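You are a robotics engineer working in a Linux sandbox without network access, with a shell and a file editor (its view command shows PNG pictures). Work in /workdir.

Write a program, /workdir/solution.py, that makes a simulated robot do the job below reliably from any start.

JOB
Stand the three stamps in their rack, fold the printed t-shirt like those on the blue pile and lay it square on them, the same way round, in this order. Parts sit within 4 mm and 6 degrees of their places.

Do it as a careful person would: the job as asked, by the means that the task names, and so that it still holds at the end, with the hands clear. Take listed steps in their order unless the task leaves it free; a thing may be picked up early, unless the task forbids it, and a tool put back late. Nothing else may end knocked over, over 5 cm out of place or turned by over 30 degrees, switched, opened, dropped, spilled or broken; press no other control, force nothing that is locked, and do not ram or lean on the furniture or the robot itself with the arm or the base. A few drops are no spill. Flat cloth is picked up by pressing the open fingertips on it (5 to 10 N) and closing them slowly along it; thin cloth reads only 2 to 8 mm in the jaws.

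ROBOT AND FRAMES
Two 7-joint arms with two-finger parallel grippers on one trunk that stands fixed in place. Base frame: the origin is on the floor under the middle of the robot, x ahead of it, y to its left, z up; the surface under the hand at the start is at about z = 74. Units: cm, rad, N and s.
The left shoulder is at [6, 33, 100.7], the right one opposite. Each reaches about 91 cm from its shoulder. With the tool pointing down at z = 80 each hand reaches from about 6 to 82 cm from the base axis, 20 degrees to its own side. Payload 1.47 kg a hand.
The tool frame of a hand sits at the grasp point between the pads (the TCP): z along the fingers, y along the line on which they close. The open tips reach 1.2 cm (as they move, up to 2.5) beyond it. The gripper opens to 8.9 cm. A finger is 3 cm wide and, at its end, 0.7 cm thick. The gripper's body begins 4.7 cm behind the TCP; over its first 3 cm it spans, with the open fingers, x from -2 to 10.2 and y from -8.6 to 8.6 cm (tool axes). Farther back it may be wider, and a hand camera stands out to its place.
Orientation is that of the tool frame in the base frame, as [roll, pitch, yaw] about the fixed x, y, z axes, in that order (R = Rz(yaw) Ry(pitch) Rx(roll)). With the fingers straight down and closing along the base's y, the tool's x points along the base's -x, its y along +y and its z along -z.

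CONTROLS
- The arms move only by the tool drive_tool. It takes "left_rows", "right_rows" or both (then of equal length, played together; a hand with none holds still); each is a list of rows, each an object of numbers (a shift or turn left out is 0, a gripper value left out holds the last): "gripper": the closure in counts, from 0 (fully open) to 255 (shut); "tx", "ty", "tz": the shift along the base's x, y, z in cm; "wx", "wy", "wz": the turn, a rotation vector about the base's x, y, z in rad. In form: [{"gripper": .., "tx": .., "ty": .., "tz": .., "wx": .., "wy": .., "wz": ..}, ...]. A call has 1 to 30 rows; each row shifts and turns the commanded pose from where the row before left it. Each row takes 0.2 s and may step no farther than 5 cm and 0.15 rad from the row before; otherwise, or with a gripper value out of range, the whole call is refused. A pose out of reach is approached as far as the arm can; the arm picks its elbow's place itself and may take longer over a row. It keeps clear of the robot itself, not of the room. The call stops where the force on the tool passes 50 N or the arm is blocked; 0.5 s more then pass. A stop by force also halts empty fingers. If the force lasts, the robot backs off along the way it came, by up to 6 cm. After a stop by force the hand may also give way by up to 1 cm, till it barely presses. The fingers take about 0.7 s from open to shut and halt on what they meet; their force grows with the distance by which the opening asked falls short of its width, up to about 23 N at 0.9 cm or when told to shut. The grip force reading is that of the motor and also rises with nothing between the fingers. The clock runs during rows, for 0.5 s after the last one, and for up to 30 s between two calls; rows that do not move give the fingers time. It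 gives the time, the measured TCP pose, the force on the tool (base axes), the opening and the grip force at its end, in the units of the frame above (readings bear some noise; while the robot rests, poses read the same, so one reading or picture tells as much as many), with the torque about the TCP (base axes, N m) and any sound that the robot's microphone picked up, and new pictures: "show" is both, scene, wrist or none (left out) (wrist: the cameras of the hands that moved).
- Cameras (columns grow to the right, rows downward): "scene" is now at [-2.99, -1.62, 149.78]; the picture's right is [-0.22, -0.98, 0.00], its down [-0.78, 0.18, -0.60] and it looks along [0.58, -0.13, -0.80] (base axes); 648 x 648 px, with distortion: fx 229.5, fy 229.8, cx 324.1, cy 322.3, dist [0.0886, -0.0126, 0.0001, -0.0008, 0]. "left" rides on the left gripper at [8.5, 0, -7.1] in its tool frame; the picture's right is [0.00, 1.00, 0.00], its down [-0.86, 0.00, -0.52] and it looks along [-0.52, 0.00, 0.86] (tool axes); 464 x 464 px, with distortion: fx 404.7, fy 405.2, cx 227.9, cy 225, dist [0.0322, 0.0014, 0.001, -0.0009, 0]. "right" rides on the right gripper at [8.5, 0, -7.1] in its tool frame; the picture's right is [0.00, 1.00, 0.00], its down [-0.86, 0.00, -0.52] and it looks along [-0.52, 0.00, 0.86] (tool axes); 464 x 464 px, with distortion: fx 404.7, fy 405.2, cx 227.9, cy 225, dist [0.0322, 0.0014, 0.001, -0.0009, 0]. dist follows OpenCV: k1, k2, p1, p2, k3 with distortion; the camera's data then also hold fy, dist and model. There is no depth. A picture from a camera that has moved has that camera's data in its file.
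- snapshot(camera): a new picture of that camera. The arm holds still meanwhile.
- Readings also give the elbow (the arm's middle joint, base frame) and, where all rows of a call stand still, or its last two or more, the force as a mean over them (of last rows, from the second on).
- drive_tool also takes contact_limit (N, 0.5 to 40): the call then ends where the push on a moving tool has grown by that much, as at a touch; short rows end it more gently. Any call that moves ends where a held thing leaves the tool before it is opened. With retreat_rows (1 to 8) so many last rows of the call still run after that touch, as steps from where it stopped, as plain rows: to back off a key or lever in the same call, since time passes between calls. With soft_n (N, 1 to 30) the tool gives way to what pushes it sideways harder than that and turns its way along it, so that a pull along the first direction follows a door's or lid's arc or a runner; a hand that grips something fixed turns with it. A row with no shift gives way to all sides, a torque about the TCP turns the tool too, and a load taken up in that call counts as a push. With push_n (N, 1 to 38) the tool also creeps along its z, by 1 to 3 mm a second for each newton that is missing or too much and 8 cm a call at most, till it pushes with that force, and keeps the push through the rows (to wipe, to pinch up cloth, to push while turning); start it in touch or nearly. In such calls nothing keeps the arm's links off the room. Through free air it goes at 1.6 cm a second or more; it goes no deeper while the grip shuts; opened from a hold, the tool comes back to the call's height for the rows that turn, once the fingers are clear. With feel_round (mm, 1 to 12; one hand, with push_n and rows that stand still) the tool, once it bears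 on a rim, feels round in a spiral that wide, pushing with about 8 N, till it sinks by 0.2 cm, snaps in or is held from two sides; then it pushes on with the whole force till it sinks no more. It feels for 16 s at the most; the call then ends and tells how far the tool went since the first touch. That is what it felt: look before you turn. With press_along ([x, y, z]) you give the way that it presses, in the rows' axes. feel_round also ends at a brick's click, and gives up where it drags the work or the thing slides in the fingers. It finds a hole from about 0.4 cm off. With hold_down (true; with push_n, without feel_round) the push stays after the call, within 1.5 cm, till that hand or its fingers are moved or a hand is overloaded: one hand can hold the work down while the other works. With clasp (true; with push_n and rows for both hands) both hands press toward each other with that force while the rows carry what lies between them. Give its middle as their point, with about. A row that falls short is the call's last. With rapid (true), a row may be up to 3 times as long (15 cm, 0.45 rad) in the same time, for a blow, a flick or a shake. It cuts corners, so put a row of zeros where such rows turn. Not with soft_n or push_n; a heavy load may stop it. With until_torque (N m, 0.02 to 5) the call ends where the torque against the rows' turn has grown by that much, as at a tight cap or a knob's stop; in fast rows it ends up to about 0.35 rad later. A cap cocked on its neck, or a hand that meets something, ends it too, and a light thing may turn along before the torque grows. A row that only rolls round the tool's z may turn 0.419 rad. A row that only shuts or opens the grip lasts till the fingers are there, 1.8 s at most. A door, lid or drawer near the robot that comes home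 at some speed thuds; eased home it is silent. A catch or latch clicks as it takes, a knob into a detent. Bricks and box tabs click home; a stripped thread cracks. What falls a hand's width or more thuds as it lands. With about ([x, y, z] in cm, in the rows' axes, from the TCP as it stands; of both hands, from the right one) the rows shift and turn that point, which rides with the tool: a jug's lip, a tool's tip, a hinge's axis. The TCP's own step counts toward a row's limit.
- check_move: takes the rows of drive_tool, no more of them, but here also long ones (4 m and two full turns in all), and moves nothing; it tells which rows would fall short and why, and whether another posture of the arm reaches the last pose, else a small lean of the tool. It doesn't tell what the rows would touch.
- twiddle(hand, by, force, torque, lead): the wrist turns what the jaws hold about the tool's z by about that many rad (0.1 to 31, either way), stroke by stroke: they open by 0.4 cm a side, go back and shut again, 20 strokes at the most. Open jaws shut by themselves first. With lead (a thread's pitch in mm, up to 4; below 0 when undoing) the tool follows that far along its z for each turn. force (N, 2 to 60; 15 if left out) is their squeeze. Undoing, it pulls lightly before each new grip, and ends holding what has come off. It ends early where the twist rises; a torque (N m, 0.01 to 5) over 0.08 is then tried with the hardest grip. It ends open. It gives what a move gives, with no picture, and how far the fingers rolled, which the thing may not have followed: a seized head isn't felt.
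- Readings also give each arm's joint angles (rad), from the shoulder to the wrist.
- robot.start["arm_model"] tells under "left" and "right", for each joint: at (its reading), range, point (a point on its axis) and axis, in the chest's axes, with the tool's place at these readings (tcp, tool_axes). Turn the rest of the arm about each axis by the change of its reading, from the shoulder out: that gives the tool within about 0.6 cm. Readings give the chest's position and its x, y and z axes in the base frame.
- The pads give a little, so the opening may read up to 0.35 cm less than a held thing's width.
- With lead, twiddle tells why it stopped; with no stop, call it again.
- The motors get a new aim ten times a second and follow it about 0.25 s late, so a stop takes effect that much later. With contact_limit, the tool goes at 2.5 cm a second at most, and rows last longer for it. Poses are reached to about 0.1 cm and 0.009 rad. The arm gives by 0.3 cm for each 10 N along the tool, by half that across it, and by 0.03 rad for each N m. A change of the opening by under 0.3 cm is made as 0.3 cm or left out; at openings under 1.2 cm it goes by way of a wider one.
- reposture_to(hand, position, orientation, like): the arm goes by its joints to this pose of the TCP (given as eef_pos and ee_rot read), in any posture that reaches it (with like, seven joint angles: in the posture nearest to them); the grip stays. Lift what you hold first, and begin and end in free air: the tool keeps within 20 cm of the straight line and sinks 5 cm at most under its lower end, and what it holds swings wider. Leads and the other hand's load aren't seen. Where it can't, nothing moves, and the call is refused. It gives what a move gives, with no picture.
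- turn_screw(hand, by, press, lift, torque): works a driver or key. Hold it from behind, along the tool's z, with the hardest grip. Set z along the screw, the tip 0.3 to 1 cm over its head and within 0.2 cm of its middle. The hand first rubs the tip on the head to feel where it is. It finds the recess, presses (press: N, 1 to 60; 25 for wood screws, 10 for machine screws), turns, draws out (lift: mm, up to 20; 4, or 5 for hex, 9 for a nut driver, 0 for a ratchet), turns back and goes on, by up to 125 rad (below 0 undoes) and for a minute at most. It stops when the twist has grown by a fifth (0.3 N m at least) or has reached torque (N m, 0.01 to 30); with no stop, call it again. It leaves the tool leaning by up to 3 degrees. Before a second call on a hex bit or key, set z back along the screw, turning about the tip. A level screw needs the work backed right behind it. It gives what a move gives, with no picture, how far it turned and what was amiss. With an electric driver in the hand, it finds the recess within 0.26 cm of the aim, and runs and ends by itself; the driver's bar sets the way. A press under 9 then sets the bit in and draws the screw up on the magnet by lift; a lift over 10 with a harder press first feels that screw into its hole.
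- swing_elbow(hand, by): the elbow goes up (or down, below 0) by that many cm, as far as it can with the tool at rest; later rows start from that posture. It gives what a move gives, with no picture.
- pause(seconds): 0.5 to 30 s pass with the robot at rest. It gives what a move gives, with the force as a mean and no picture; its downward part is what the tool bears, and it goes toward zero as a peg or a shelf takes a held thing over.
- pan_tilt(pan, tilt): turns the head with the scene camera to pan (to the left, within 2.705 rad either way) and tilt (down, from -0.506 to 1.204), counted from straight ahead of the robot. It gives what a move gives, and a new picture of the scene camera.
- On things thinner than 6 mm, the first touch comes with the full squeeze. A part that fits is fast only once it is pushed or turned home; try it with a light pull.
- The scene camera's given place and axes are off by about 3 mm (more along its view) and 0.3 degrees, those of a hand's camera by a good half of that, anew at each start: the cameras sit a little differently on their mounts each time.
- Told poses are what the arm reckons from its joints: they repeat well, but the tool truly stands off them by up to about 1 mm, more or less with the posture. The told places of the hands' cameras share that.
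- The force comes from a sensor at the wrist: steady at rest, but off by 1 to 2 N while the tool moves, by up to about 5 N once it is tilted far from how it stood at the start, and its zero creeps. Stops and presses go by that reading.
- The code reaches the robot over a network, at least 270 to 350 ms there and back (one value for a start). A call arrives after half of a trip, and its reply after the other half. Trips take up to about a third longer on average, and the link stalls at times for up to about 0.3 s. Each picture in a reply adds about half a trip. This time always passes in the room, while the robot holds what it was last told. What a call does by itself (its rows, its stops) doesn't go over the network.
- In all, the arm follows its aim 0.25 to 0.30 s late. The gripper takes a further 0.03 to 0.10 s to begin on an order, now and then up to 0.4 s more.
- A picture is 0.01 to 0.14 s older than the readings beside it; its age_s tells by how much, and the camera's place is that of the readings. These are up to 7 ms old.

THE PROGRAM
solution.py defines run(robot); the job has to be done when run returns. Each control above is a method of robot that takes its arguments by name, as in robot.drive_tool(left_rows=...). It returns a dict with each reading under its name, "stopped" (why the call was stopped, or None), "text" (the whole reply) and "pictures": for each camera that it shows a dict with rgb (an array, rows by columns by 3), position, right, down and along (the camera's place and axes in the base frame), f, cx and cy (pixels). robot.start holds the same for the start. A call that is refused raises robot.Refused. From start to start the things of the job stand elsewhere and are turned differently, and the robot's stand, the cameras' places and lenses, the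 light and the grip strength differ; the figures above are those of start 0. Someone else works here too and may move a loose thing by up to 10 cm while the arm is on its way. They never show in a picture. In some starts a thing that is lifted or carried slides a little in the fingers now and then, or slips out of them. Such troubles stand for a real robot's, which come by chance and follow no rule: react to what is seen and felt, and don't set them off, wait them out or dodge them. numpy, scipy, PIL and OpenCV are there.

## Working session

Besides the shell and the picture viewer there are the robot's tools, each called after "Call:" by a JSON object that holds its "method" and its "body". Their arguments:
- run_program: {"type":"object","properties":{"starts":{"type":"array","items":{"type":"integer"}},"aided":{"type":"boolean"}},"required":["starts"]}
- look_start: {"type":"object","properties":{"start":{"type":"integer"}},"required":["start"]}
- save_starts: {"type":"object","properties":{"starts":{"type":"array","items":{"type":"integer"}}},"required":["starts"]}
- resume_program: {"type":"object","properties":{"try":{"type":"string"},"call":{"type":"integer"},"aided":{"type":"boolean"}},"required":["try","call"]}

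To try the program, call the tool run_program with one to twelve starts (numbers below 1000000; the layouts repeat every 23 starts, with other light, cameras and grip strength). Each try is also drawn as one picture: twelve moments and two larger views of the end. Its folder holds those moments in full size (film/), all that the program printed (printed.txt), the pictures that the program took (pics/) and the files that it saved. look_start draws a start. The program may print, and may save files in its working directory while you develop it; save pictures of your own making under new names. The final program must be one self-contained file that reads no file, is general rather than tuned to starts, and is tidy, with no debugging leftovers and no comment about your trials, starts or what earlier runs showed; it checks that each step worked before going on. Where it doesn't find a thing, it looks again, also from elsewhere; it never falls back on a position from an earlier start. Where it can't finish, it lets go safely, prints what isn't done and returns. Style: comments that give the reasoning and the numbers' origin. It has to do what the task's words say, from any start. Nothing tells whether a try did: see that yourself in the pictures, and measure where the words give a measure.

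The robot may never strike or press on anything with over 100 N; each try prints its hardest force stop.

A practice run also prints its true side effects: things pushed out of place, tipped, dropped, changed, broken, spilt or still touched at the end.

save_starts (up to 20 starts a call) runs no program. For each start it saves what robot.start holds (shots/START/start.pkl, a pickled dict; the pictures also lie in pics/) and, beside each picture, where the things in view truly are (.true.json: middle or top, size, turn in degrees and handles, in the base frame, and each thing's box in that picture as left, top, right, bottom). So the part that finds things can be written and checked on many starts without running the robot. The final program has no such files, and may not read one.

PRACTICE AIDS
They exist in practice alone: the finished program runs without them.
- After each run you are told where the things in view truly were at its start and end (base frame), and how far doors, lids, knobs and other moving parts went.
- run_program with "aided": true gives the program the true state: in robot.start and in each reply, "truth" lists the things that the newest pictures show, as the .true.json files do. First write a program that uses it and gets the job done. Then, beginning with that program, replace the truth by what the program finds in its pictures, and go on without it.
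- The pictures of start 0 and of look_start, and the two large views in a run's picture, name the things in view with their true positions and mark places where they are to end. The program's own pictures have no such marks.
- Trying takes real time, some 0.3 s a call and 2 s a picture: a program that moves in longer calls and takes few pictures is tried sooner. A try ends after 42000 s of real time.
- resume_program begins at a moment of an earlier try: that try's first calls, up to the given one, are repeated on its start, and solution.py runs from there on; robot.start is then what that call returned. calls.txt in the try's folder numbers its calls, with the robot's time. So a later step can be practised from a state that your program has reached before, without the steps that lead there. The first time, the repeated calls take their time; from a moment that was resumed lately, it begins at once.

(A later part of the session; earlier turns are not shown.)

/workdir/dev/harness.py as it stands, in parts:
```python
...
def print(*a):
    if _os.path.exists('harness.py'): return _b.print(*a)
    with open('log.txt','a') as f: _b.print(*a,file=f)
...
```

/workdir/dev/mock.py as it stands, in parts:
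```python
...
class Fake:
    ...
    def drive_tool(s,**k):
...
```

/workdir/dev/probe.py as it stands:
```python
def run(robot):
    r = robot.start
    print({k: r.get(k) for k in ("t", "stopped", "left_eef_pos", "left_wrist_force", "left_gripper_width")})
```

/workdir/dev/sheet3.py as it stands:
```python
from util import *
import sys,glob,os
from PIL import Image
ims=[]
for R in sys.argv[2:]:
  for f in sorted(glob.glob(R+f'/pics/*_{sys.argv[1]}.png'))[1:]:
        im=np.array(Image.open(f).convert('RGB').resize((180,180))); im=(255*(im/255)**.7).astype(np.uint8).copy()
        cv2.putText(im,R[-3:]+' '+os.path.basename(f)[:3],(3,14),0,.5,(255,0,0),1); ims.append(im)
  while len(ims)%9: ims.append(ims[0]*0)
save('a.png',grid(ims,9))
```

```bash
cd /workdir; python - <<'E'
import glob
def load(p):
    L=[l.split() for l in open(p)]
    t=0;o=[]
    for l in L:
        o.append((int(l[0]),l[3][:1],round(float(l[1])-t,1))); t=float(l[1])
    return o
for d in sorted(glob.glob('runs/041_*')+glob.glob('runs/044_*')):
    a=load(d+'/calls.txt')
    print(d[5:], ' '.join(f"{k}{v}" if k=='d' else k for n,k,v in a[-38:]))
E
```

```text
041_start123 d2.6 r d2.0 r s r s r d1.9 d7.1 d3.1 d2.0 r s r d1.7 d1.9 d4.2 d7.0 d2.7 d2.7 d1.7 d1.2 r s r d1.6 d2.0 d4.8 d1.8 r d1.5 d1.8 d4.9 d1.7 r s r
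041_start124 d2.8 r d1.7 r s r s r d1.9 d7.1 d3.1 d1.8 r s r d1.9 d1.9 d5.1 d6.9 d2.8 d2.7 d1.9 d1.3 r s r d1.5 d1.9 d4.8 d1.7 r d1.5 d1.9 d4.8 d1.7 r s r
041_start125 r s r d1.8 d7.1 d3.0 d1.9 r s r d1.6 d1.9 d4.6 d6.8 d2.7 d2.6 d1.6 d1.3 r s r d1.4 d2.1 d4.7 d1.6 r d1.4 d1.9 d4.7 d1.7 r d1.5 d1.8 d4.8 d1.6 r s r
041_start126 d4.5 d3.0 r d1.6 r s r d1.7 r d1.5 d2.1 d8.8 d5.5 d2.6 r d1.6 r s r s r d1.9 d7.0 d2.9 d1.8 r s r d1.7 d1.8 d9.5 d7.4 d3.9 d2.7 d1.9 d1.2 c r
041_start127 r s r d1.9 d7.1 d2.7 d1.8 r s r d1.7 d1.9 d9.6 d6.9 d5.0 d2.7 d2.7 d1.2 r s r d1.5 d2.1 d4.8 d2.5 r d1.4 d2.7 d4.9 d1.6 r d1.6 d2.0 d4.9 d1.7 r s r
041_start128 d2.7 r d2.0 r s r s r d1.9 d7.1 d2.0 d2.1 r s r d1.7 d2.0 d9.7 d6.9 d2.7 d2.8 d1.7 d1.3 r s r d1.6 d2.0 d4.9 d1.7 r d1.6 d1.9 d5.0 d1.8 r s r
041_start129 d2.6 r d1.7 r s r s r d1.9 d7.1 d4.3 d1.8 r s r d1.7 d1.9 d5.7 d6.9 d2.7 d2.9 d1.8 d1.2 r s r d1.5 d1.8 d5.0 d1.7 r d1.5 d1.8 d4.9 d1.7 r s r
041_start130 d2.6 r d2.2 r s r s r d1.9 d7.1 d1.9 d2.4 r s r d2.4 d2.1 d9.1 d6.8 d2.8 d2.7 d1.9 d1.3 r s r d1.5 d1.8 d4.8 d1.7 r d1.4 d1.9 d4.8 d1.7 r s r
041_start131 d2.7 r d1.8 r s r s r d1.9 d7.0 d1.8 d1.8 r s r d1.6 d1.8 d5.2 d6.9 d2.7 d2.6 d1.6 d1.3 r s r d1.5 d1.8 d4.8 d1.6 r d1.4 d1.8 d4.8 d1.6 r s r
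041_start132 d2.8 r d1.7 r s r s r d2.0 d7.0 d1.9 d2.0 r s r d1.7 d2.0 d4.9 d6.9 d2.9 d2.7 d1.7 d1.3 r s r d2.0 d1.9 d4.8 d1.7 r d1.5 d2.0 d4.8 d1.7 r s r
041_start133 r s r d1.9 d7.1 d4.6 d1.7 r s r d1.7 d2.0 d9.5 d6.9 d2.9 d2.7 d1.8 d1.3 r s r d1.9 d1.9 d4.9 d1.6 r d1.5 d1.8 d4.8 d1.7 r d1.5 d1.9 d4.9 d1.7 r s r
041_start134 d2.5 r d1.7 r s r s r d1.9 d7.1 d2.9 d1.8 r s r d1.7 d1.9 d5.8 d6.9 d4.0 d2.7 d1.6 d1.4 r s r d1.5 d1.9 d4.9 d1.6 r d1.5 d1.9 d4.8 d1.8 r s r
044_start125 r s r d1.8 d7.0 d3.1 d1.9 r s r d1.7 d1.8 d9.2 d6.8 d2.7 d2.6 d1.6 d1.2 r s r d1.4 d1.9 d4.8 d1.6 r d1.4 d1.8 d4.8 d1.6 r d1.5 d1.8 d4.8 d1.6 r s r
044_start126 s r d1.6 d1.9 d9.8 d6.8 d4.9 d2.8 d1.8 d1.3 r s r d1.4 d1.9 d4.9 d2.5 r d1.5 d2.7 d4.8 d2.1 r d1.5 d1.8 d4.9 d1.7 r s r d1.7 d1.9 d3.6 d2.3 d2.5 r s r
```

View /workdir/dev/a.png

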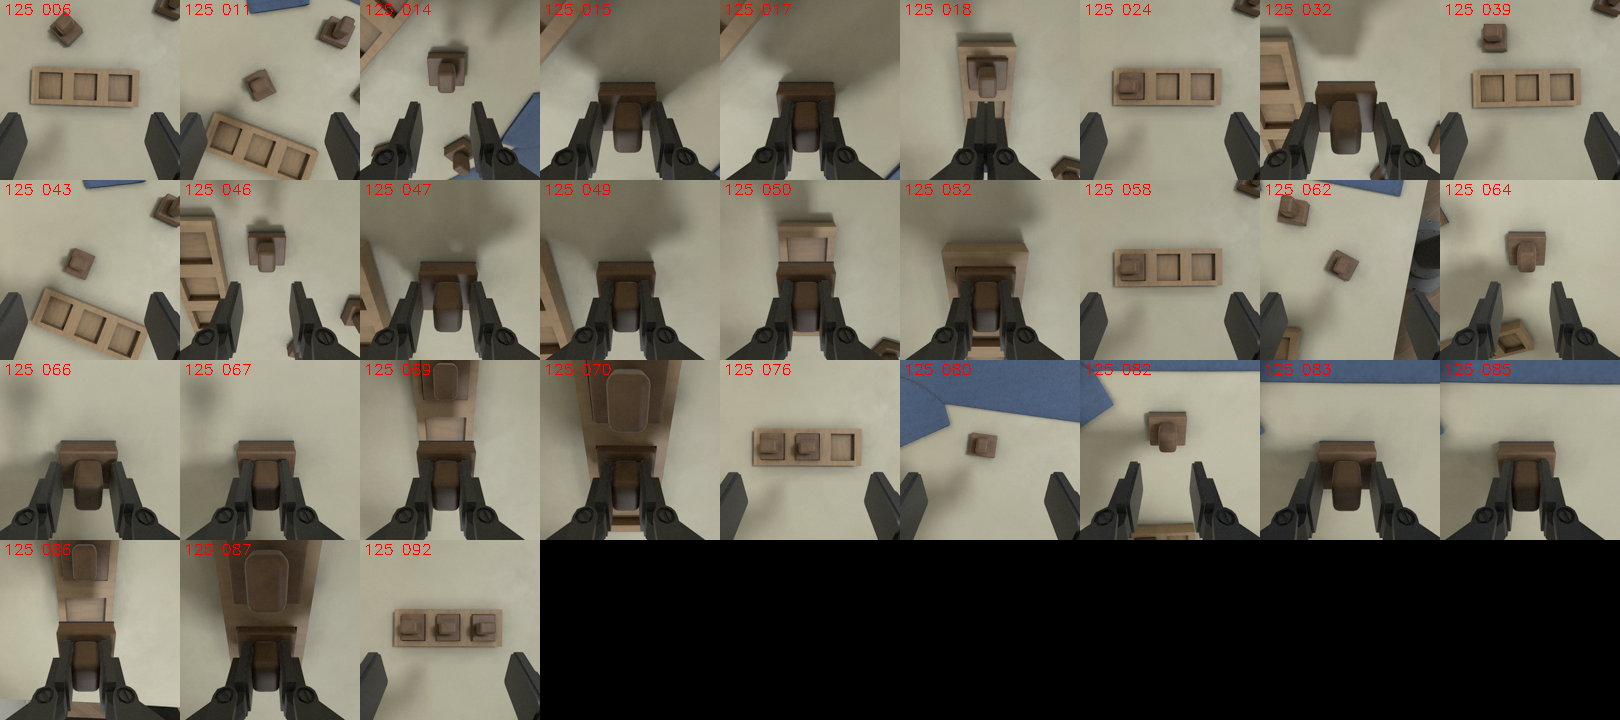

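```bash
cd /workdir; cat > solution.py <<'E'
def run(robot):
    def p(tag, r):
        print(tag, r.get('t'), r['left_eef_pos'], r['left_wrist_force'], r['left_gripper_width'], r['left_gripper_force'], str(r.get('stopped'))[:200])
    r = robot.start; p('start', r)
    z0 = r['left_eef_pos'][2]
    for i in range(6):
        dz = (76.2 - r['left_eef_pos'][2]) / 21
        r = robot.drive_tool(left_rows=[{'tz': dz}] * 21, contact_limit=4, show='wrist'); p('down', r)
        if i == 0: print(r['text'][:900])
        if r['left_gripper_width'] < 1: break
        dz = (z0 - r['left_eef_pos'][2]) / 6
        r = robot.drive_tool(left_rows=[{'tz': dz}] * 6, show='wrist'); p('up', r)
E
```

```text
(no output)
```

Call:
{"method": "resume_program", "body": {"try": "041_start125", "call": 25, "aided": true}}

```text
start 125: the program ran to its end; ended at 99 s after 12 calls; force stops 0; side effects: ts stamp is still touched; picture: runs/048_start125/film.png
truly, at the start (base frame, cm): stamp rack middle [59.4, 32.5, 75.0], turned 93.0 degrees; carved stamp middle [55.1, 8.2, 76.3], turned -180.0 degrees; carved stamp middle [63.7, 22.2, 76.3], turned -40.0 degrees; carved stamp middle [44.8, 16.0, 76.3], turned -17.0 degrees; printed t-shirt middle [60.1, -15.0, 74.2], its own corners (two of the hem, then the upper outer ends) [[37.0, 1.7, 74.2], [37.0, -31.6, 74.2], [71.6, -40.2, 74.3], [71.6, 10.2, 74.3]], the middle of its top edge [80.4, -15.0, 74.2], 100% lying open
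truly, at the end (base frame, cm): stamp rack middle [59.4, 32.7, 75.0], turned 94.0 degrees; carved stamp middle [55.1, 8.2, 76.3], turned -180.0 degrees; carved stamp middle [65.6, 24.1, 82.8], turned -87.0 degrees; carved stamp middle [44.8, 16.0, 76.3], turned -17.0 degrees; printed t-shirt middle [60.1, -15.0, 74.2], its own corners (two of the hem, then the upper outer ends) [[37.0, 1.7, 74.2], [37.0, -31.6, 74.2], [71.6, -40.2, 74.3], [71.6, 10.2, 74.3]], the middle of its top edge [80.4, -15.0, 74.2], 100% lying open; lid middle [100.5, 12.0, 84.4], turned -90.0 degrees; lid middle [102.5, 22.0, 84.4], turned -90.0 degrees; alum jar middle [100.5, 12.0, 79.4], turned -90.0 degrees; madder jar middle [102.5, 22.0, 79.4], turned -90.0 degrees; folded blue t-shirt middle [50.3, -52.8, 77.1], turned -85.0 degrees; folded blue t-shirt middle [51.6, -53.3, 75.0], turned -88.0 degrees
: the force on the tool changed by as much as was asked; the commanded pose now lies on the row's line, as far along as the tool got
t: 62.0
left_eef_pos: [65.28, 24.14, 77.75]
left_ee_rot: [3.142, -0.002, 0.054]
left_wrist_force: [0.2, 0.0, 0.4]
left_ft_torque: [0.01, 0.04, 0.0]
left_gripper_width: 4.6
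left_gripper_force: 26.9
left_joint angles: [0.131, 0.665, 0.021, 1.669, -0.019, 0.806, 0.215]
left_elbow: [27.99, 29.98, 120.49]
right_eef_pos: [36.01, -48.01, 115.98]
right_ee_rot: [3.141, 0.003, 1.571]
right_wrist_force: [-0.1, 0.2, -0.1]
right_ft_torque: [-0.03, -0.01, 0.01]
right_gripper_width: 8.88
right_gripper_force: 0.0
right_joint angles: [-0.424, -0.428, -0.026, 1.899, -0.014, 1.67, -2.019]
right_elbow: [-0.81, -30.09, 129.51]
left joints allow a turn about the tool's z of: [3.665, -3.316]
chest position: [0.01, 0.01, 100.68]
chest axes: [[1.0, 0.0, 0.0], [0.0, 1.0, 0.0], [0.0, 0.0, 1.0]]
head pan, tilt: [-0.152, 0.929]
stopped in row 19 (left hand): the force on the tool changed by as much as was asked; the
up 64.2 [65.22, 24.12, 84.25] [-0.1, 0.0, -0.5] 4.6 26.0 None
down 69.0 [65.26, 24.12, 77.76] [0.4, 0.0, 0.1] 4.6 26.7 stopped in row 19 (left hand): the force on the tool changed by as much as was asked; the commanded pose now lies on the row's line, as far along as the tool got
up 71.2 [65.22, 24.11, 84.19] [0.1, -0.1, -0.8] 4.6 26.9 None
down 76.0 [65.28, 24.13, 77.75] [0.3, 0.0, 0.2] 4.6 26.8 stopped in row 19 (left hand): the force on the tool changed by as much as was asked; the commanded pose now lies on the row's line, as far along as the tool got
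up 78.2 [65.2, 24.15, 84.26] [0.2, 0.1, -0.6] 4.6 26.1 None
down 83.0 [65.29, 24.14, 77.75] [-0.1, 0.3, 0.4] 4.6 26.6 stopped in row 20 (left hand): the force on the tool changed by as much as was asked; the commanded pose now lies on the row's line, as far along as the tool got
up 85.2 [65.23, 24.11, 84.29] [0.1, -0.1, -0.6] 4.6 26.3 None
down 90.0 [65.28, 24.09, 77.71] [0.2, 0.2, -0.2] 4.6 26.3 stopped in row 19 (left hand): the force on the tool changed by as much as was asked; the commanded pose now lies on the row's line, as far along as the tool got
up 92.3 [65.21, 24.16, 84.29] [0.4, -0.1, -0.4] 4.6 26.0 None
down 97.0 [65.23, 24.13, 77.71] [0.2, 0.1, 0.3] 4.6 26.3 stopped in row 18 (left hand): the force on the tool changed by as much as was asked; the commanded pose now lies on the row's line, as far along as the tool got
up 99.2 [65.25, 24.12, 84.26] [0.0, 0.0, -0.8] 4.6 26.5 None
```

```bash
cd /workdir; cp dev/probe.py solution.py
```

```text
(no output)
```

Call:
{"method": "resume_program", "body": {"try": "041_start125", "call": 188, "aided": true}}

```text
start 125: the program ran to its end; ended at 501 s after 0 calls; force stops 0; side effects: none; picture: runs/049_start125/film.png
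truly, at the start (base frame, cm): stamp rack middle [59.4, 32.5, 75.0], turned 93.0 degrees; carved stamp middle [55.1, 8.2, 76.3], turned -180.0 degrees; carved stamp middle [63.7, 22.2, 76.3], turned -40.0 degrees; carved stamp middle [44.8, 16.0, 76.3], turned -17.0 degrees; printed t-shirt middle [60.1, -15.0, 74.2], its own corners (two of the hem, then the upper outer ends) [[37.0, 1.7, 74.2], [37.0, -31.6, 74.2], [71.6, -40.2, 74.3], [71.6, 10.2, 74.3]], the middle of its top edge [80.4, -15.0, 74.2], 100% lying open
truly, at the end (base frame, cm): stamp rack middle [59.2, 32.9, 75.0], turned 94.0 degrees; carved stamp middle [53.1, 32.5, 77.3], turned -86.0 degrees; carved stamp middle [58.8, 25.7, 75.9], turned -49.0 degrees; carved stamp middle [46.1, 18.8, 76.3], turned 14.0 degrees; printed t-shirt middle [48.0, -53.6, 79.5], its own corners (two of the hem, then the upper outer ends) [[56.6, -50.1, 78.9], [55.7, -59.4, 79.2], [54.6, -51.7, 78.9], [51.3, -57.7, 80.1]], the middle of its top edge [59.5, -52.7, 78.3], 28% lying open; folded blue t-shirt middle [50.3, -52.8, 77.1], turned -85.0 degrees; folded blue t-shirt middle [51.6, -53.3, 75.0], turned -88.0 degrees
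{'t': 501.2, 'stopped': None, 'left_eef_pos': [36.01, 35.99, 115.97], 'left_wrist_force': [0.3, 0.4, -0.6], 'left_gripper_width': 2.76}
```

```bash
cd /workdir; cp dev/solution_v041.py solution.py; wc -l runs/049_start125/calls.txt; tail -3 runs/049_start125/calls.txt; python - <<'E'
def load(p):
    L=[l.split() for l in open(p)]
    t=0;o=[]
    for l in L:
        o.append((int(l[0]),l[3][:5],round(float(l[1])-t,1))); t=float(l[1])
    return o
a=load('runs/041_start125/calls.txt'); b=load('runs/049_start125/calls.txt')
for x,y in zip(a,b):
    if abs(x[2]-y[2])>0.35: print(x,y)
E
grep -n "drag_onto_pile" runs/044_start125/log.txt runs/044_start126/log.txt | cut -c1-260; grep -n "pinch" runs/044_start125/log.txt | cut -c1-260
```

```text
188 runs/049_start125/calls.txt
186 498.1 s reposture_to
187 498.4 s snapshot
188 501.2 s reposture_to
(28, 'drive', 1.6) (28, 'drive', 1.1)
(38, 'drive', 2.0) (38, 'drive', 2.4)
(52, 'drive', 2.4) (52, 'drive', 2.0)
(53, 'drive', 5.6) (53, 'drive', 3.1)
(55, 'drive', 2.6) (55, 'drive', 3.0)
(57, 'repos', 3.2) (57, 'repos', 2.1)
(69, 'drive', 2.7) (69, 'drive', 3.2)
(77, 'repos', 2.4) (77, 'repos', 3.1)
(79, 'repos', 3.3) (79, 'repos', 4.1)
(85, 'drive', 1.7) (85, 'drive', 2.4)
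(107, 'drive', 2.0) (107, 'drive', 2.8)
(111, 'drive', 2.2) (111, 'drive', 1.4)
(113, 'drive', 2.7) (113, 'drive', 1.6)
(122, 'drive', 2.0) (122, 'drive', 2.6)
(124, 'drive', 1.5) (124, 'drive', 2.3)
(132, 'drive', 8.0) (132, 'drive', 8.8)
(157, 'drive', 1.9) (157, 'drive', 2.5)
(161, 'drive', 1.6) (161, 'drive', 2.2)
(163, 'drive', 4.6) (163, 'drive', 8.6)
runs/044_start125/log.txt:152:152 reposture_to swing<travel<come_down_on<drag_onto_pile<lay_on_pile 414.4 [[36.01, 36.02, 116.0], [0.2, 0.5, -0.3], 2.81, [68.89, -47.97, 89.24], [-0.3, 0.0, 0.2], 8.88] 
runs/044_start125/log.txt:154:154 drive_tool follow<come_down_on<drag_onto_pile<lay_on_pile<run 417.9 [[36.0, 36.04, 116.0], [0.3, 0.5, -0.2], 2.81, [69.02, -48.02, 77.53], [-0.5, -0.2, 0.3], 5.48] 
runs/044_start125/log.txt:155:155 drive_tool follow<pinch<drag_onto_pile<lay_on_pile<run 427.1 [[35.99, 36.04, 116.0], [0.3, 0.5, -0.3], 2.81, [69.24, -47.96, 76.82], [-0.2, 0.8, 7.0], 0.8] 
runs/044_start125/log.txt:156:156 drive_tool follow<move<drag_onto_pile<lay_on_pile<run 433.9 [[36.01, 36.03, 116.0], [0.2, 0.3, -0.5], 2.81, [45.07, -54.22, 86.7], [-0.1, -0.1, -0.1], 0.64] 
runs/044_start125/log.txt:157:157 drive_tool follow<move<drag_onto_pile<lay_on_pile<run 436.6 [[36.0, 36.03, 116.0], [0.4, 0.6, -0.3], 2.81, [39.47, -53.64, 81.39], [-0.2, -0.1, 0.4], 0.64] 
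runs/044_start125/log.txt:158:158 drive_tool follow<move<drag_onto_pile<lay_on_pile<run 439.2 [[36.01, 36.02, 116.0], [0.1, 0.7, -0.3], 2.81, [37.61, -53.85, 87.08], [-0.4, 0.0, 0.0], 3.48] 
runs/044_start126/log.txt:156:156 reposture_to swing<travel<come_down_on<drag_onto_pile<lay_on_pile 458.0 [[35.99, 36.04, 115.96], [0.6, 0.2, 0.0], 2.81, [83.63, -55.38, 89.54], [0.4, 0.1, -0.3], 8.88] 
runs/044_start126/log.txt:158:158 drive_tool follow<come_down_on<drag_onto_pile<lay_on_pile<run 461.5 [[35.99, 36.04, 115.96], [0.5, 0.1, -0.1], 2.81, [83.63, -55.31, 78.66], [0.4, 0.1, -0.2], 5.48] 
runs/044_start126/log.txt:159:159 drive_tool follow<pinch<drag_onto_pile<lay_on_pile<run 471.3 [[35.96, 36.05, 115.96], [0.5, 0.1, 0.1], 2.81, [83.82, -55.49, 77.01], [-0.9, -0.3, 7.2], 0.64] 
runs/044_start126/log.txt:160:160 drive_tool follow<move<drag_onto_pile<lay_on_pile<run 478.1 [[35.99, 36.03, 115.96], [0.7, 0.1, 0.2], 2.81, [70.39, -75.15, 86.34], [0.6, 0.1, -1.0], 0.4] 
runs/044_start126/log.txt:161:161 drive_tool follow<move<drag_onto_pile<lay_on_pile<run 483.0 [[35.99, 36.04, 115.95], [0.7, 0.0, 0.3], 2.81, [59.6, -66.41, 81.13], [0.9, 0.4, 0.2], 0.4] 
runs/044_start126/log.txt:162:162 drive_tool follow<move<drag_onto_pile<lay_on_pile<run 485.8 [[35.99, 36.04, 115.95], [0.6, -0.1, 0.1], 2.81, [57.73, -66.44, 87.22], [0.6, 0.4, -0.1], 3.48] 
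87:87 drive_tool follow<pinch<make_fold<fold_side<run 216.3 [[40.48, 5.24, 76.71], [0.9, -0.3, 5.6], 0.48, [59.19, -26.48, 76.86], [-0.4, 0.7, 7.3], 0.48] 
100:100 drive_tool follow<pinch<make_fold<fold_side<run 255.4 [[51.69, 11.4, 76.71], [-0.3, 1.1, 6.4], 0.44, [69.86, -20.12, 76.75], [0.1, 0.4, 6.1], 0.44] 
124:124 drive_tool follow<pinch<make_fold<fold_across<tuck_hem 326.7 [[54.08, -1.04, 76.97], [0.2, -0.6, 7.3], 0.8, [49.42, -13.79, 77.04], [-0.3, -0.7, 8.0], 0.76] 
136:136 drive_tool follow<pinch<make_fold<fold_across<fold_in_half 369.0 [[61.59, -3.47, 76.91], [0.0, 0.7, 7.0], 0.76, [56.9, -16.1, 76.97], [-0.4, 0.8, 7.4], 0.76] 
155:155 drive_tool follow<pinch<drag_onto_pile<lay_on_pile<run 427.1 [[35.99, 36.04, 116.0], [0.3, 0.5, -0.3], 2.81, [69.24, -47.96, 76.82], [-0.2, 0.8, 7.0], 0.8] 
```

```bash
cd /workdir; cat > solution.py <<'E'
import numpy as np
def run(robot):
    def p(tag, r):
        print(tag, r.get('t'), r['right_eef_pos'], r['right_wrist_force'], r['right_gripper_width'], r['right_gripper_force'], str(r.get('stopped'))[:250])
    r = robot.start; p('start', r)
    o = r['right_gripper_width']
    widths = [o, o, *np.linspace(o, 1.3, int(o / 0.7)), 0, 0]
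    r = robot.drive_tool(right_rows=[{'gripper': int(round(255*(1-w/8.9)))} for w in widths], push_n=7, press_along=[0,0,-1], show='wrist'); p('pinch', r)
    print([l for l in r['text'].split('\n') if not l.startswith(('left','right','chest','head'))])
E
```

```text
(no output)
```

Call:
{"method": "resume_program", "body": {"try": "041_start125", "call": 162, "aided": true}}

```text
start 125: the program ran to its end; ended at 453 s after 1 calls; force stops 0; side effects: ts shirt is still touched; picture: runs/050_start125/film.png
truly, at the start (base frame, cm): stamp rack middle [59.4, 32.5, 75.0], turned 93.0 degrees; carved stamp middle [55.1, 8.2, 76.3], turned -180.0 degrees; carved stamp middle [63.7, 22.2, 76.3], turned -40.0 degrees; carved stamp middle [44.8, 16.0, 76.3], turned -17.0 degrees; printed t-shirt middle [60.1, -15.0, 74.2], its own corners (two of the hem, then the upper outer ends) [[37.0, 1.7, 74.2], [37.0, -31.6, 74.2], [71.6, -40.2, 74.3], [71.6, 10.2, 74.3]], the middle of its top edge [80.4, -15.0, 74.2], 100% lying open
truly, at the end (base frame, cm): stamp rack middle [59.2, 32.9, 75.0], turned 94.0 degrees; carved stamp middle [53.0, 32.5, 77.3], turned -86.0 degrees; carved stamp middle [58.8, 25.7, 75.9], turned -49.0 degrees; carved stamp middle [59.2, 32.9, 77.3], turned 95.0 degrees; printed t-shirt middle [76.1, -44.8, 75.1], its own corners (two of the hem, then the upper outer ends) [[80.9, -34.4, 74.4], [85.4, -45.5, 74.4], [82.2, -41.6, 74.7], [81.3, -47.3, 75.3]], the middle of its top edge [86.5, -39.6, 74.2], 28% lying open; folded blue t-shirt middle [51.6, -53.3, 75.0], turned -88.0 degrees; folded blue t-shirt middle [50.3, -52.8, 77.1], turned -85.0 degrees; gum tin middle [100.5, -60.0, 77.5], turned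 -90.0 degrees; lid middle [100.5, -60.0, 80.5], turned -90.0 degrees
start 443.6 [69.46, -47.98, 77.52] [-0.8, 0.0, 0.1] 5.48 0.0 None
pinch 452.4 [69.76, -47.87, 76.92] [0.8, 0.7, 7.3] 0.8 11.2 None
['t: 452.4']
```

```bash
cd /workdir; cat > solution.py <<'E'
import numpy as np
def run(robot):
    last=[robot.start['t']]
    def p(tag, r):
        print(tag, round(r['t']-last[0],1), r['right_eef_pos'], r['right_wrist_force'], r['right_gripper_width'], r['right_gripper_force'], str(r.get('stopped'))[:250])
    g=lambda w:int(round(255*(1-w/8.9)))
    r = robot.start; p('start', r)
    p0=np.array(r['right_eef_pos'])
    back=np.array([np.cos(.43),np.sin(.43),0]); side=np.array([-back[1],back[0],0])
    for k,(b,s) in enumerate([(-0.5,0),(0.5,5),(-1.0,-5),(1.0,2),(-0.3,-2.5),(0,0),(-1.5,4),(2,-4)]):
        up=p0+b*back+s*side+(0,0,3)
        d=(up-np.array(r['right_eef_pos']))/4
        r=robot.drive_tool(right_rows=[{'gripper':g(3)}]*2+[{'tz':2}]+[{'tx':d[0],'ty':d[1],'tz':d[2]-0.5,'gripper':g(5.5)}]*4+[{'tz':-1}]*3)
        last[0]=r['t']
        o = r['right_gripper_width']
        widths = [o, o, *np.linspace(o, 1.3, int(o / 0.7)), 0, 0]
        r = robot.drive_tool(right_rows=[{'gripper': g(w)} for w in widths], push_n=7, press_along=[0,0,-1], show='wrist'); p('pinch', r)
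E
```

```text
(no output)
```

Call:
{"method": "resume_program", "body": {"try": "041_start125", "call": 162, "aided": true}}

```text
start 125: the program ran to its end; ended at 514 s after 16 calls; force stops 0; side effects: ts shirt is still touched; picture: runs/051_start125/film.png
truly, at the start (base frame, cm): stamp rack middle [59.4, 32.5, 75.0], turned 93.0 degrees; carved stamp middle [55.1, 8.2, 76.3], turned -180.0 degrees; carved stamp middle [63.7, 22.2, 76.3], turned -40.0 degrees; carved stamp middle [44.8, 16.0, 76.3], turned -17.0 degrees; printed t-shirt middle [60.1, -15.0, 74.2], its own corners (two of the hem, then the upper outer ends) [[37.0, 1.7, 74.2], [37.0, -31.6, 74.2], [71.6, -40.2, 74.3], [71.6, 10.2, 74.3]], the middle of its top edge [80.4, -15.0, 74.2], 100% lying open
truly, at the end (base frame, cm): stamp rack middle [59.2, 32.9, 75.0], turned 94.0 degrees; carved stamp middle [53.0, 32.5, 77.3], turned -86.0 degrees; carved stamp middle [58.8, 25.7, 75.9], turned -49.0 degrees; carved stamp middle [59.2, 32.9, 77.3], turned 95.0 degrees; printed t-shirt middle [75.0, -48.2, 75.4], its own corners (two of the hem, then the upper outer ends) [[77.0, -36.6, 74.7], [83.8, -46.3, 74.5], [79.3, -44.1, 74.7], [78.9, -50.0, 75.3]], the middle of its top edge [82.3, -41.3, 74.2], 23% lying open; folded blue t-shirt middle [51.6, -53.3, 75.0], turned -88.0 degrees; folded blue t-shirt middle [50.3, -52.8, 77.1], turned -85.0 degrees; gum tin middle [100.5, -60.0, 77.5], turned -90.0 degrees; lid middle [100.5, -60.0, 80.5], turned -90.0 degrees
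start 0.0 [69.46, -47.98, 77.52] [-0.8, 0.0, 0.1] 5.48 0.0 None
pinch 4.6 [69.2, -48.12, 76.81] [-0.4, -0.1, 6.9] 0.64 22.6 None
pinch 4.9 [67.93, -43.37, 77.18] [0.0, -0.1, 7.5] 1.04 25.4 None
pinch 4.4 [70.74, -52.77, 77.32] [0.9, 1.3, 7.9] 1.0 26.5 None
pinch 9.0 [69.41, -45.81, 77.19] [-0.4, 0.3, 7.5] 0.84 13.3 None
pinch 4.4 [70.33, -50.39, 77.52] [0.2, 0.4, 8.0] 1.0 25.4 None
pinch 3.4 [69.32, -47.92, 77.2] [1.4, 0.5, 7.4] 0.88 26.9 None
pinch 4.5 [66.46, -44.97, 77.28] [1.4, 1.0, 7.1] 1.0 24.9 None
pinch 5.0 [72.95, -50.82, 77.39] [0.4, 0.8, 7.3] 1.16 24.7 None
```

```bash
cd /workdir; cp dev/solution_v041.py solution.py; python - <<'E'
import json,numpy as np
def load(p):
    L=[l.split() for l in open(p)]
    t=0;o=[]
    for l in L:
        o.append((int(l[0]),l[3][:5],round(float(l[1])-t,1))); t=float(l[1])
    return o
a=load('runs/041_start125/calls.txt'); b=load('runs/049_start125/calls.txt'); c=load('runs/050_start125/calls.txt')
print(' '.join(f"{x[0]}{x[1][0]}:{x[2]}/{y[2]}/{z[2]}" for x,y,z in zip(a,b,c) if x[1]!='snaps'))
for n in ('015','017','018','032','047','049','050','052','066','067','069','070','083','085','086','087'):
    d=json.load(open(f'runs/041_start125/pics/{n}_left.json'))
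    R=np.array([d['right'],d['down'],d['along']])
    T=np.array([[0,1,0],[-.857,0,-.515],[-.515,0,.857]])
    rot=R.T@T
    print(n,np.round(np.array(d['position'])-rot@[8.5,0,-7.1],2))
E
```

```text
1r:2.6/2.6/2.6 2r:2.1/2.1/2.1 3p:1.4/1.4/1.4 5r:2.5/2.5/2.5 7r:2.9/2.9/2.9 9r:2.3/2.3/2.3 11r:4.2/4.2/4.2 12d:1.6/1.6/1.6 13d:4.1/4.1/4.1 14d:2.4/2.4/2.4 15d:4.1/4.1/4.1 16d:2.5/2.5/2.5 17d:1.8/1.8/1.8 18r:3.3/3.3/3.3 20r:4.0/4.0/4.0 21d:1.4/1.4/1.4 22d:5.6/5.6/5.6 23d:2.6/2.6/2.6 25d:3.5/3.5/3.5 26d:4.6/4.6/4.6 27d:3.0/3.0/3.0 28d:1.6/1.1/1.1 29r:3.5/3.5/3.5 31r:3.0/3.0/3.0 33r:2.3/2.4/2.4 35r:3.3/3.4/3.4 36d:1.6/1.6/1.6 37d:4.2/4.1/4.1 38d:2.0/2.4/2.4 39d:3.8/3.8/3.8 40d:7.2/7.2/7.2 41d:2.9/2.9/2.9 42d:1.6/1.6/1.6 43r:3.4/3.3/3.3 45r:2.7/2.7/2.7 47r:2.1/2.1/2.1 49r:2.2/2.2/2.2 50d:1.6/1.7/1.7 51d:4.1/4.0/4.0 52d:2.4/2.0/2.0 53d:5.6/3.1/5.6 54d:7.1/7.1/7.1 55d:2.6/3.0/2.7 56d:1.7/1.7/1.6 57r:3.2/2.1/3.3 59r:2.6/2.5/2.6 61r:2.3/2.4/2.4 63r:2.3/2.1/2.2 64d:1.6/1.7/1.6 65d:4.1/4.1/4.1 66d:2.4/2.4/2.2 67d:5.0/5.0/5.0 68d:7.1/7.0/6.5 69d:2.7/3.2/2.6 70d:1.6/1.6/2.1 71r:3.3/3.3/3.3 73r:2.7/2.6/2.5 75r:2.6/2.6/2.6 77r:2.4/3.1/3.1 79r:3.3/4.1/4.1 80d:1.5/1.4/1.6 81r:3.5/3.5/3.7 82d:1.7/1.5/1.5 83d:2.0/2.0/2.0 84d:4.7/4.6/4.6 85d:1.7/2.4/2.4 86r:2.4/2.3/3.0 87d:1.6/1.7/1.6 88r:4.0/3.9/4.1 90r:4.3/4.3/5.1 91d:1.6/1.7/1.6 92r:2.3/2.3/2.3 93d:1.5/1.4/1.4 94d:2.0/2.0/2.0 95d:8.8/8.8/8.9 96d:6.8/6.9/6.8 97d:1.8/1.8/1.8 98d:1.5/1.4/1.4 99r:2.5/2.6/2.6 100d:1.9/1.8/1.9 101r:4.0/4.0/4.0 103r:4.2/4.4/4.2 104d:1.7/1.7/1.7 105r:2.2/2.2/2.8 106d:1.5/1.4/1.7 107d:2.0/2.8/2.0 108d:8.8/8.8/8.8 109d:6.2/6.3/7.0 110d:2.0/1.8/1.8 111d:2.2/1.4/2.2 112r:2.1/2.2/2.3 113d:2.7/1.6/2.6 114r:3.9/4.0/4.0 116r:4.5/4.5/4.5 117d:1.4/1.4/1.4 118r:2.1/2.1/2.9 119d:1.9/1.7/1.8 120d:2.0/2.0/2.1 121d:4.4/4.4/4.4 122d:2.0/2.6/2.5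 123r:3.2/3.2/3.3 124d:1.5/2.3/1.5 125r:3.5/3.4/3.4 127r:5.6/5.7/5.7 128d:1.6/1.6/1.6 129r:4.8/4.8/4.8 130d:1.7/1.6/1.4 131d:2.0/2.1/2.1 132d:8.0/8.8/8.8 133d:4.5/4.6/4.5 134d:3.0/2.9/2.9 135r:4.7/4.7/4.7 136d:1.6/1.8/1.8 137r:5.0/5.0/5.0 139r:5.3/5.4/5.4 140d:1.6/1.6/1.6 141r:4.8/4.8/4.8 142d:1.5/1.4/1.4 143d:2.1/2.0/2.0 144d:8.9/8.9/8.9 145d:6.3/6.3/6.2 146d:2.5/2.5/2.6 147r:5.0/5.0/5.0 148d:1.9/1.8/1.8 149r:3.5/3.7/3.5 151r:3.4/3.4/3.5 153r:3.9/3.9/3.9 154d:1.8/1.8/1.8 155d:7.1/7.0/7.0 156d:3.0/3.1/3.1 157d:1.9/2.5/2.6 158r:1.6/1.6/1.6 160r:2.6/2.8/3.5 161d:1.6/2.2/1.6 162d:1.9/1.8/1.8 163d:4.6/8.6/8.8
015 [63.69 22.24 78.47]
017 [63.68 22.23 78.48]
018 [65.65 32.73 86.12]
032 [65.14 24.01 84.34]
047 [65.59 23.9  78.46]
049 [65.59 23.89 78.45]
050 [65.61 33.07 86.15]
052 [65.43 33.1  79.46]
066 [44.9  16.11 78.57]
067 [44.88 16.13 78.54]
069 [59.28 32.51 86.09]
070 [59.18 32.79 79.57]
083 [55.04  8.39 78.51]
085 [55.    8.36 78.51]
086 [53.2  32.17 86.17]
087 [52.98 32.48 79.53]
```

```bash
cd /workdir; for r in 042 043 046 047; do echo $r; cat runs/${r}_start125/printed.txt | cut -c1-200; tail -3 runs/${r}_start125/calls.txt | tr '\n' ';'; ls runs/${r}_start125/film | tr '\n' ' '; ls runs/${r}_start125/pics | grep left.png | tr '\n' ' '; echo; done; cd dev; python sheet3.py left ../runs/047_start125 ../runs/048_start125
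```

```text
042
{'stopped': None, 'left_eef_pos': [65.25, 33.24, 78.74], 'left_wrist_force': [0.0, 0.0, 0.0], 'left_gripper_width': 4.6}
t: 53.4
left_eef_pos: [65.25, 33.24, 78.74]
left_ee_rot: [3.142, -0.002, 0.054]
left_wrist_force: [0.0, 0.0, 0.0]
left_mean force: [0.0, -0.11, 0.14]
left_ft_torque: [-0.05, 0.0, 0.01]
left_gripper_width: 4.6
left_gripper_force: 26.5
left_joint angles: [0.0, 0.627, -0.005, 1.703, 0.003, 0.812, 0.049
21 45.2 s drive_tool;22 50.8 s drive_tool;23 53.4 s drive_tool;00_0s.png 01_6s.png 02_12s.png 03_12s.png 04_20s.png 05_25s.png 06_32s.png 07_39s.png 08_45s.png 09_45s.png 10_51s.png 11_54s.png 
043
{'stopped': "stopped in row 9 (left hand): the force on the tool changed by as much as was asked; the commanded pose now lies on the row's line, as far along as the tool got", 'left_eef_pos': [65.23, 
t: 58.8
left_eef_pos: [65.23, 30.47, 81.61]
left_ee_rot: [3.142, 0.002, 0.056]
left_wrist_force: [0.1, 0.1, -0.1]
left_ft_torque: [-0.02, 0.01, 0.0]
left_gripper_width: 0.0
left_gripper_force: 22.6
left_joint angles: [0.04, 0.581, 0.003, 1.684, -0.002, 0.878, 0.099]
left_elbow: [26.51, 32.18, 122.3]
24 53.8 s snapshot;25 56.1 s drive_tool;26 58.8 s drive_tool;00_51s.png 01_51s.png 02_51s.png 03_56s.png 04_56s.png 05_56s.png 06_56s.png 07_56s.png 08_56s.png 09_59s.png 10_59s.png 11_59s.png 
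046
{'t': 57.3, 'stopped': None, 'left_eef_pos': [65.21, 24.14, 84.27], 'left_wrist_force': [0.0, 0.3, -0.3], 'left_gripper_width': 4.6}
23 53.4 s drive_tool;24 53.8 s snapshot;25 57.3 s drive_tool;00_51s.png 01_51s.png 02_51s.png 03_57s.png 04_57s.png 05_57s.png 06_57s.png 07_57s.png 08_57s.png 09_58s.png 10_58s.png 11_58s.png 035_left.png 
047
{'t': 66.0, 'stopped': None, 'left_eef_pos': [65.23, 24.12, 89.72], 'left_wrist_force': [0.0, 0.1, 0.0], 'left_gripper_width': 8.88}
26 62.0 s drive_tool;27 64.4 s drive_tool;28 66.0 s drive_tool;00_51s.png 01_51s.png 02_57s.png 03_57s.png 04_57s.png 05_57s.png 06_64s.png 07_64s.png 08_64s.png 09_64s.png 10_66s.png 11_66s.png ls: cannot access 'runs/042_start125/pics': No such file or directory
ls: cannot access 'runs/043_start125/pics': No such file or directory
ls: cannot access 'runs/047_start125/pics': No such file or directory
```

View /workdir/dev/a.png

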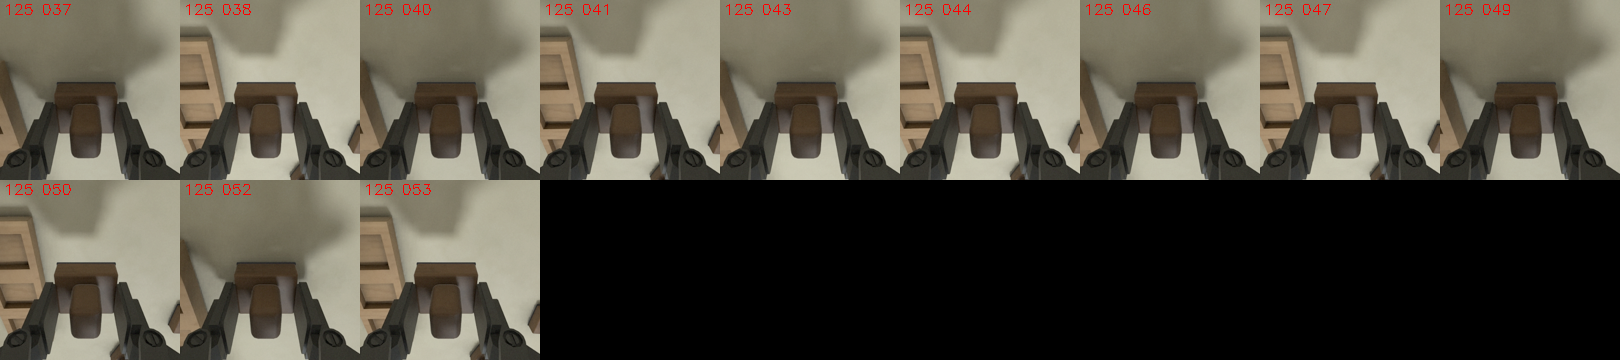

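```bash
cd /workdir/dev; cat build.sh; cat p5_run.py; cat util.py | head -80; grep -n "dev_drop" -A22 lib0.py e*.py | head -60; cat bres.sh
```

```text
cd /workdir/dev
if [ "$1" = final ]; then cat p1_base.py p2_stamps.py p3_see.py p4_fold.py p5_run.py | grep -v "#DEV" > ../solution.py
else cat p1_base.py p2_stamps.py p3_see.py p4_fold.py p5_run.py harness.py e8.py > ../solution.py; fi


# ----------------------------------------------------------------------------- the job

def survey_table(arms):
    """Turn the head so that it has the whole table in view, and find the table's edges."""
    for hand in HANDS:
        arms.park(hand)
    for pan, tilt in ((-0.15, 0.93), (-0.35, 1.05), (0.05, 0.8)):
        arms.reading = arms.robot.pan_tilt(pan=pan, tilt=tilt)
        table = find_table(arms.picture("scene"))
        if table is not None:
            return table
    raise Trouble("the table was not found")


def run(robot):
    arms = Arms(robot)
    to_do = ["standing the stamps in their rack", "laying the folded t-shirt neatly on the pile"]
    try:
        table = survey_table(arms)
        stamps = StampJob(arms, table)
        stamps.run()
        print("The three stamps stand in their rack.")
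        print('SHIRT')  #DEV
        del to_do[0]
        ShirtJob(arms, table, stamps.rack).run()
    except (Trouble, robot.Refused) as trouble:
        print(f"Not done: {' and '.join(to_do)}, because {trouble}.")
    finally:
        try:
            arms.withdraw()
        except (Trouble, robot.Refused) as trouble:
            print(f"The hands are not parked, because {trouble}.")
import numpy as np, cv2, pickle, json, glob
def load(s): return pickle.load(open(f'/workdir/shots/{s}/start.pkl','rb'))
def truth(s):
    T={}
    out=[]
    for c in ['scene','left','right']:
        for t in json.load(open(f'/workdir/shots/{s}/pics/000_{c}.true.json'))['things']:
            k=(t['name'],tuple(t['centre']))
            if k not in T: T[k]=t
    return list(T.values())
def loadpic(path):
    p=json.load(open(path.replace('.png','.json')))
    p={k:(np.array(v) if isinstance(v,list) else v) for k,v in p.items()}
    p['rgb']=cv2.imread(path)[:,:,::-1].copy()
    return p
def project(p,P):
    P=np.asarray(P,float)-p['position']
    z=P@p['along']; x=P@p['right']/z; y=P@p['down']/z
    k1,k2,p1,p2,k3=p['dist']; r2=x*x+y*y
    g=1+k1*r2+k2*r2*r2+k3*r2**3
    xd=x*g+2*p1*x*y+p2*(r2+2*x*x); yd=y*g+p1*(r2+2*y*y)+2*p2*x*y
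    uv=np.stack([p['f']*xd+p['cx'],p['fy']*yd+p['cy']],-1)
    uv[(z<=0)|(r2>4)]=-1000
    return uv
def ortho(p,x0,x1,y0,y1,z,s):
    xs=x1-(np.arange(int((x1-x0)*s))+.5)/s; ys=y1-(np.arange(int((y1-y0)*s))+.5)/s
    X,Y=np.meshgrid(xs,ys,indexing='ij')
    uv=project(p,np.stack([X,Y,np.full_like(X,z)],-1)).astype(np.float32)
    return cv2.remap(p['rgb'],uv[...,0],uv[...,1],cv2.INTER_CUBIC)
def save(n,im): cv2.imwrite(n,np.ascontiguousarray(im[:,:,::-1]) if im.ndim==3 else im)
def grid(ims,n):
    ims=list(ims)
    while len(ims)%n: ims.append(np.zeros_like(ims[0]))
    return np.vstack([np.hstack(ims[i:i+n]) for i in range(0,len(ims),n)])
def runpics(run):
    """[(call no, camera, pic dict, state, truth)]"""
    R=glob.glob(f'/workdir/runs/{run}')[0]
    log=pickle.load(open(R+'/log.pkl','rb')); out=[]
    fs={c:[f for f in sorted(glob.glob(R+f'/pics/*_{c}.png')) if '/000_' not in f] for c in ('left','right','scene')}
    for n,c,pos,st,tr in log: out.append((n,c,fs[c].pop(0),st,tr))
    return R,out
cd /workdir/dev; cat p1_base.py p2_stamps.py p3_see.py p4_fold.py p5_run.py | grep -v "#DEV" | cat - res_data.py e9.py v.py > ../solution.py
```

```bash
cd /workdir/dev; cat harness.py; echo ------; cat e8.py; echo -----; cat e9.py | head -50; echo ----; cat v.py
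```

```text
import time as _time
_T0=_time.time()
import os as _os, builtins as _b
def print(*a):
    if _os.path.exists('harness.py'): return _b.print(*a)
    with open('log.txt','a') as f: _b.print(*a,file=f)
def _fmt(a):
    if isinstance(a,str): return a
    try: return str(np.round(np.array(a,float),2).tolist())
    except Exception: return str(a)
def note(*a): print('   #',*map(_fmt,a))
class Spy:
    def __init__(s,r): s._r=r; s.start=r.start; s.Refused=r.Refused; s.n=0; s.truth=r.start.get('truth'); s.log=[]
    def __getattr__(s,name):
        f=getattr(s._r,name)
        def g(**k):
            try: L=f(**k)
            except s.Refused as e:
                print('REFUSED',name,e,{a:_fmt(b) for a,b in k.items() if 'rows' not in a}); raise
            s.n+=1
            if L.get('truth'): s.truth=L['truth']
            hs=[h for h in HANDS if h+'_rows' in k or k.get('hand')==h]
            extra=[l for l in L['text'].split('\n') if l.split(':')[0] not in s.start and 'joints allow' not in l and not l.startswith('pictures') and 'mean force' not in l and l!='taken']
            if 't' in L and 'left_eef_pos' in L:
                print(f"@{s.n} [{L['t']:.0f}|{_time.time()-_T0:.0f}] {name[:5]}",*[f"{h[0]}:{L[h+'_eef_pos']} F{L[h+'_wrist_force']} w{L[h+'_gripper_width']} e{np.round(L[h+'_elbow']).astype(int).tolist()} j{np.round(L[h+'_joint angles'],1).tolist()}" for h in hs],*list(L.get('pictures',{})),'|'.join(extra)[:230])
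                s.state={a:b for a,b in L.items() if a not in('pictures','text','truth')}
            else: print(f"@{s.n} {name}",*list(L.get('pictures',{})),'|'.join(extra)[:230])
            for c,p in L.get('pictures',{}).items():
                s.log.append((s.n,c,np.round(p['position'],2).tolist(),getattr(s,'state',None),L.get('truth')))
                import pickle; pickle.dump(s.log,open('log.pkl','wb'))
            return L
        return g
def show_truth(arms):
    for t in arms.robot.truth or []:
        if t['name'].startswith('printed'): print('   T',t['centre'],t['top_z'],t['own_corners'],t['neck'],t['lies_open'],{k:v for k,v in t.items() if k not in('name','box','corners','centre','top_z','own_corners','neck','lies_open')})
def side_views(arms,place,yaws=(90,180,270)):
    for y in yaws:
        try:
            rot=tool(place.yaw+y,12 if y!=180 else -8); aim=place.to_base((4,0,1)); view=rot@[-.52,0,.86]
            arms.travel('right',Waypoint(aim-34*view-rot@CAMERA_ON_TOOL,rot)); arms.picture('right')
        except Trouble as e: print(e)
def stereo(arms,place,d=35):
    try:
        arms.look_down('right',place.pos-(3,0,0),d,180); w=arms.pose('right'); print('STEREO',_fmt(place))
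        for o in ((0,5,0),(0,-5,0),(-5,0,0)):
            v=w._replace(pos=w.pos+o); arms.move('right',v,v,v,show='wrist')
    except Trouble as e: print(e)
from scipy.spatial import cKDTree
DROPS=[]
def dev_drop(job,lifted,path):
    # development only: open the fingers in mid carry, to practise the recovery
    if sys._getframe(2).f_code.co_name!='insert' or not DROPS: return False
    d=DROPS.pop(0)
    if d is None: return False
    k,tilt,off=d
    ways=([lifted]+path)[:k+1]; w=ways[-1]; w=w._replace(pos=w.pos+off,rot=w.rot@spin(tilt))
    job.arms.move('left',*ways,w,w,w._replace(opening=8),w._replace(opening=8),w._replace(opening=8),ways[-1]._replace(opening=0)); print('DROPPED'); return True
import sys
------

V={}
_run=run
def set_variant(s):
    V['lines']=[(-8.4,8.9),(-8.55,8.9),(-8.65,8.65)][int(round(s['left_eef_pos'][0]*100))%3]; print('VARIANT',V)
def run(robot):
    set_variant(robot.start)
    try: _run(Spy(robot))
    except Exception:
        import traceback; print(traceback.format_exc())
-----

def setup(robot):
    arms=Arms.__new__(Arms); arms.robot=robot; arms.reading=robot.start
    p=arms.pose('right'); tips=p.pos+2.4*p.rot[:,2]
    key=min(RES,key=lambda k: np.linalg.norm(Place(*RES[k][0]).to_base((-11,0,0))[:2]-tips[:2]))
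    print('key',key)
    arms.table_colour=RES[key][1]
    job=ShirtJob(arms,None,None); job.pile=Place(*RES[key][0])
    return arms,job

def views(arms,job):
    job.measure_on_pile()
    try: job.check_result()
    except Trouble as t: print(t)
    yaw=job.pile.yaw-150
    rot=tool(yaw,25); aim=job.pile.at(-2,0,PILE_TOP+1).pos
    for yaw in (15,):
        rot=tool(yaw,28); look=rot@np.array([-.515,0,.857])
        way=Waypoint(aim-30*look-rot@CAMERA_ON_TOOL,rot)
        try: arms.travel('right',way); arms.picture('right')
        except Trouble as t: print(t)

def run(robot):
    arms,job=setup(robot)
    variant(arms,job)
    views(arms,job)
----

def variant(arms,job):
    job.smooth_out()
    print(np.ptp(job.shirt.place._replace(yaw=job.pile.yaw-22).to_own(job.shirt.dots)[:,1]))
```

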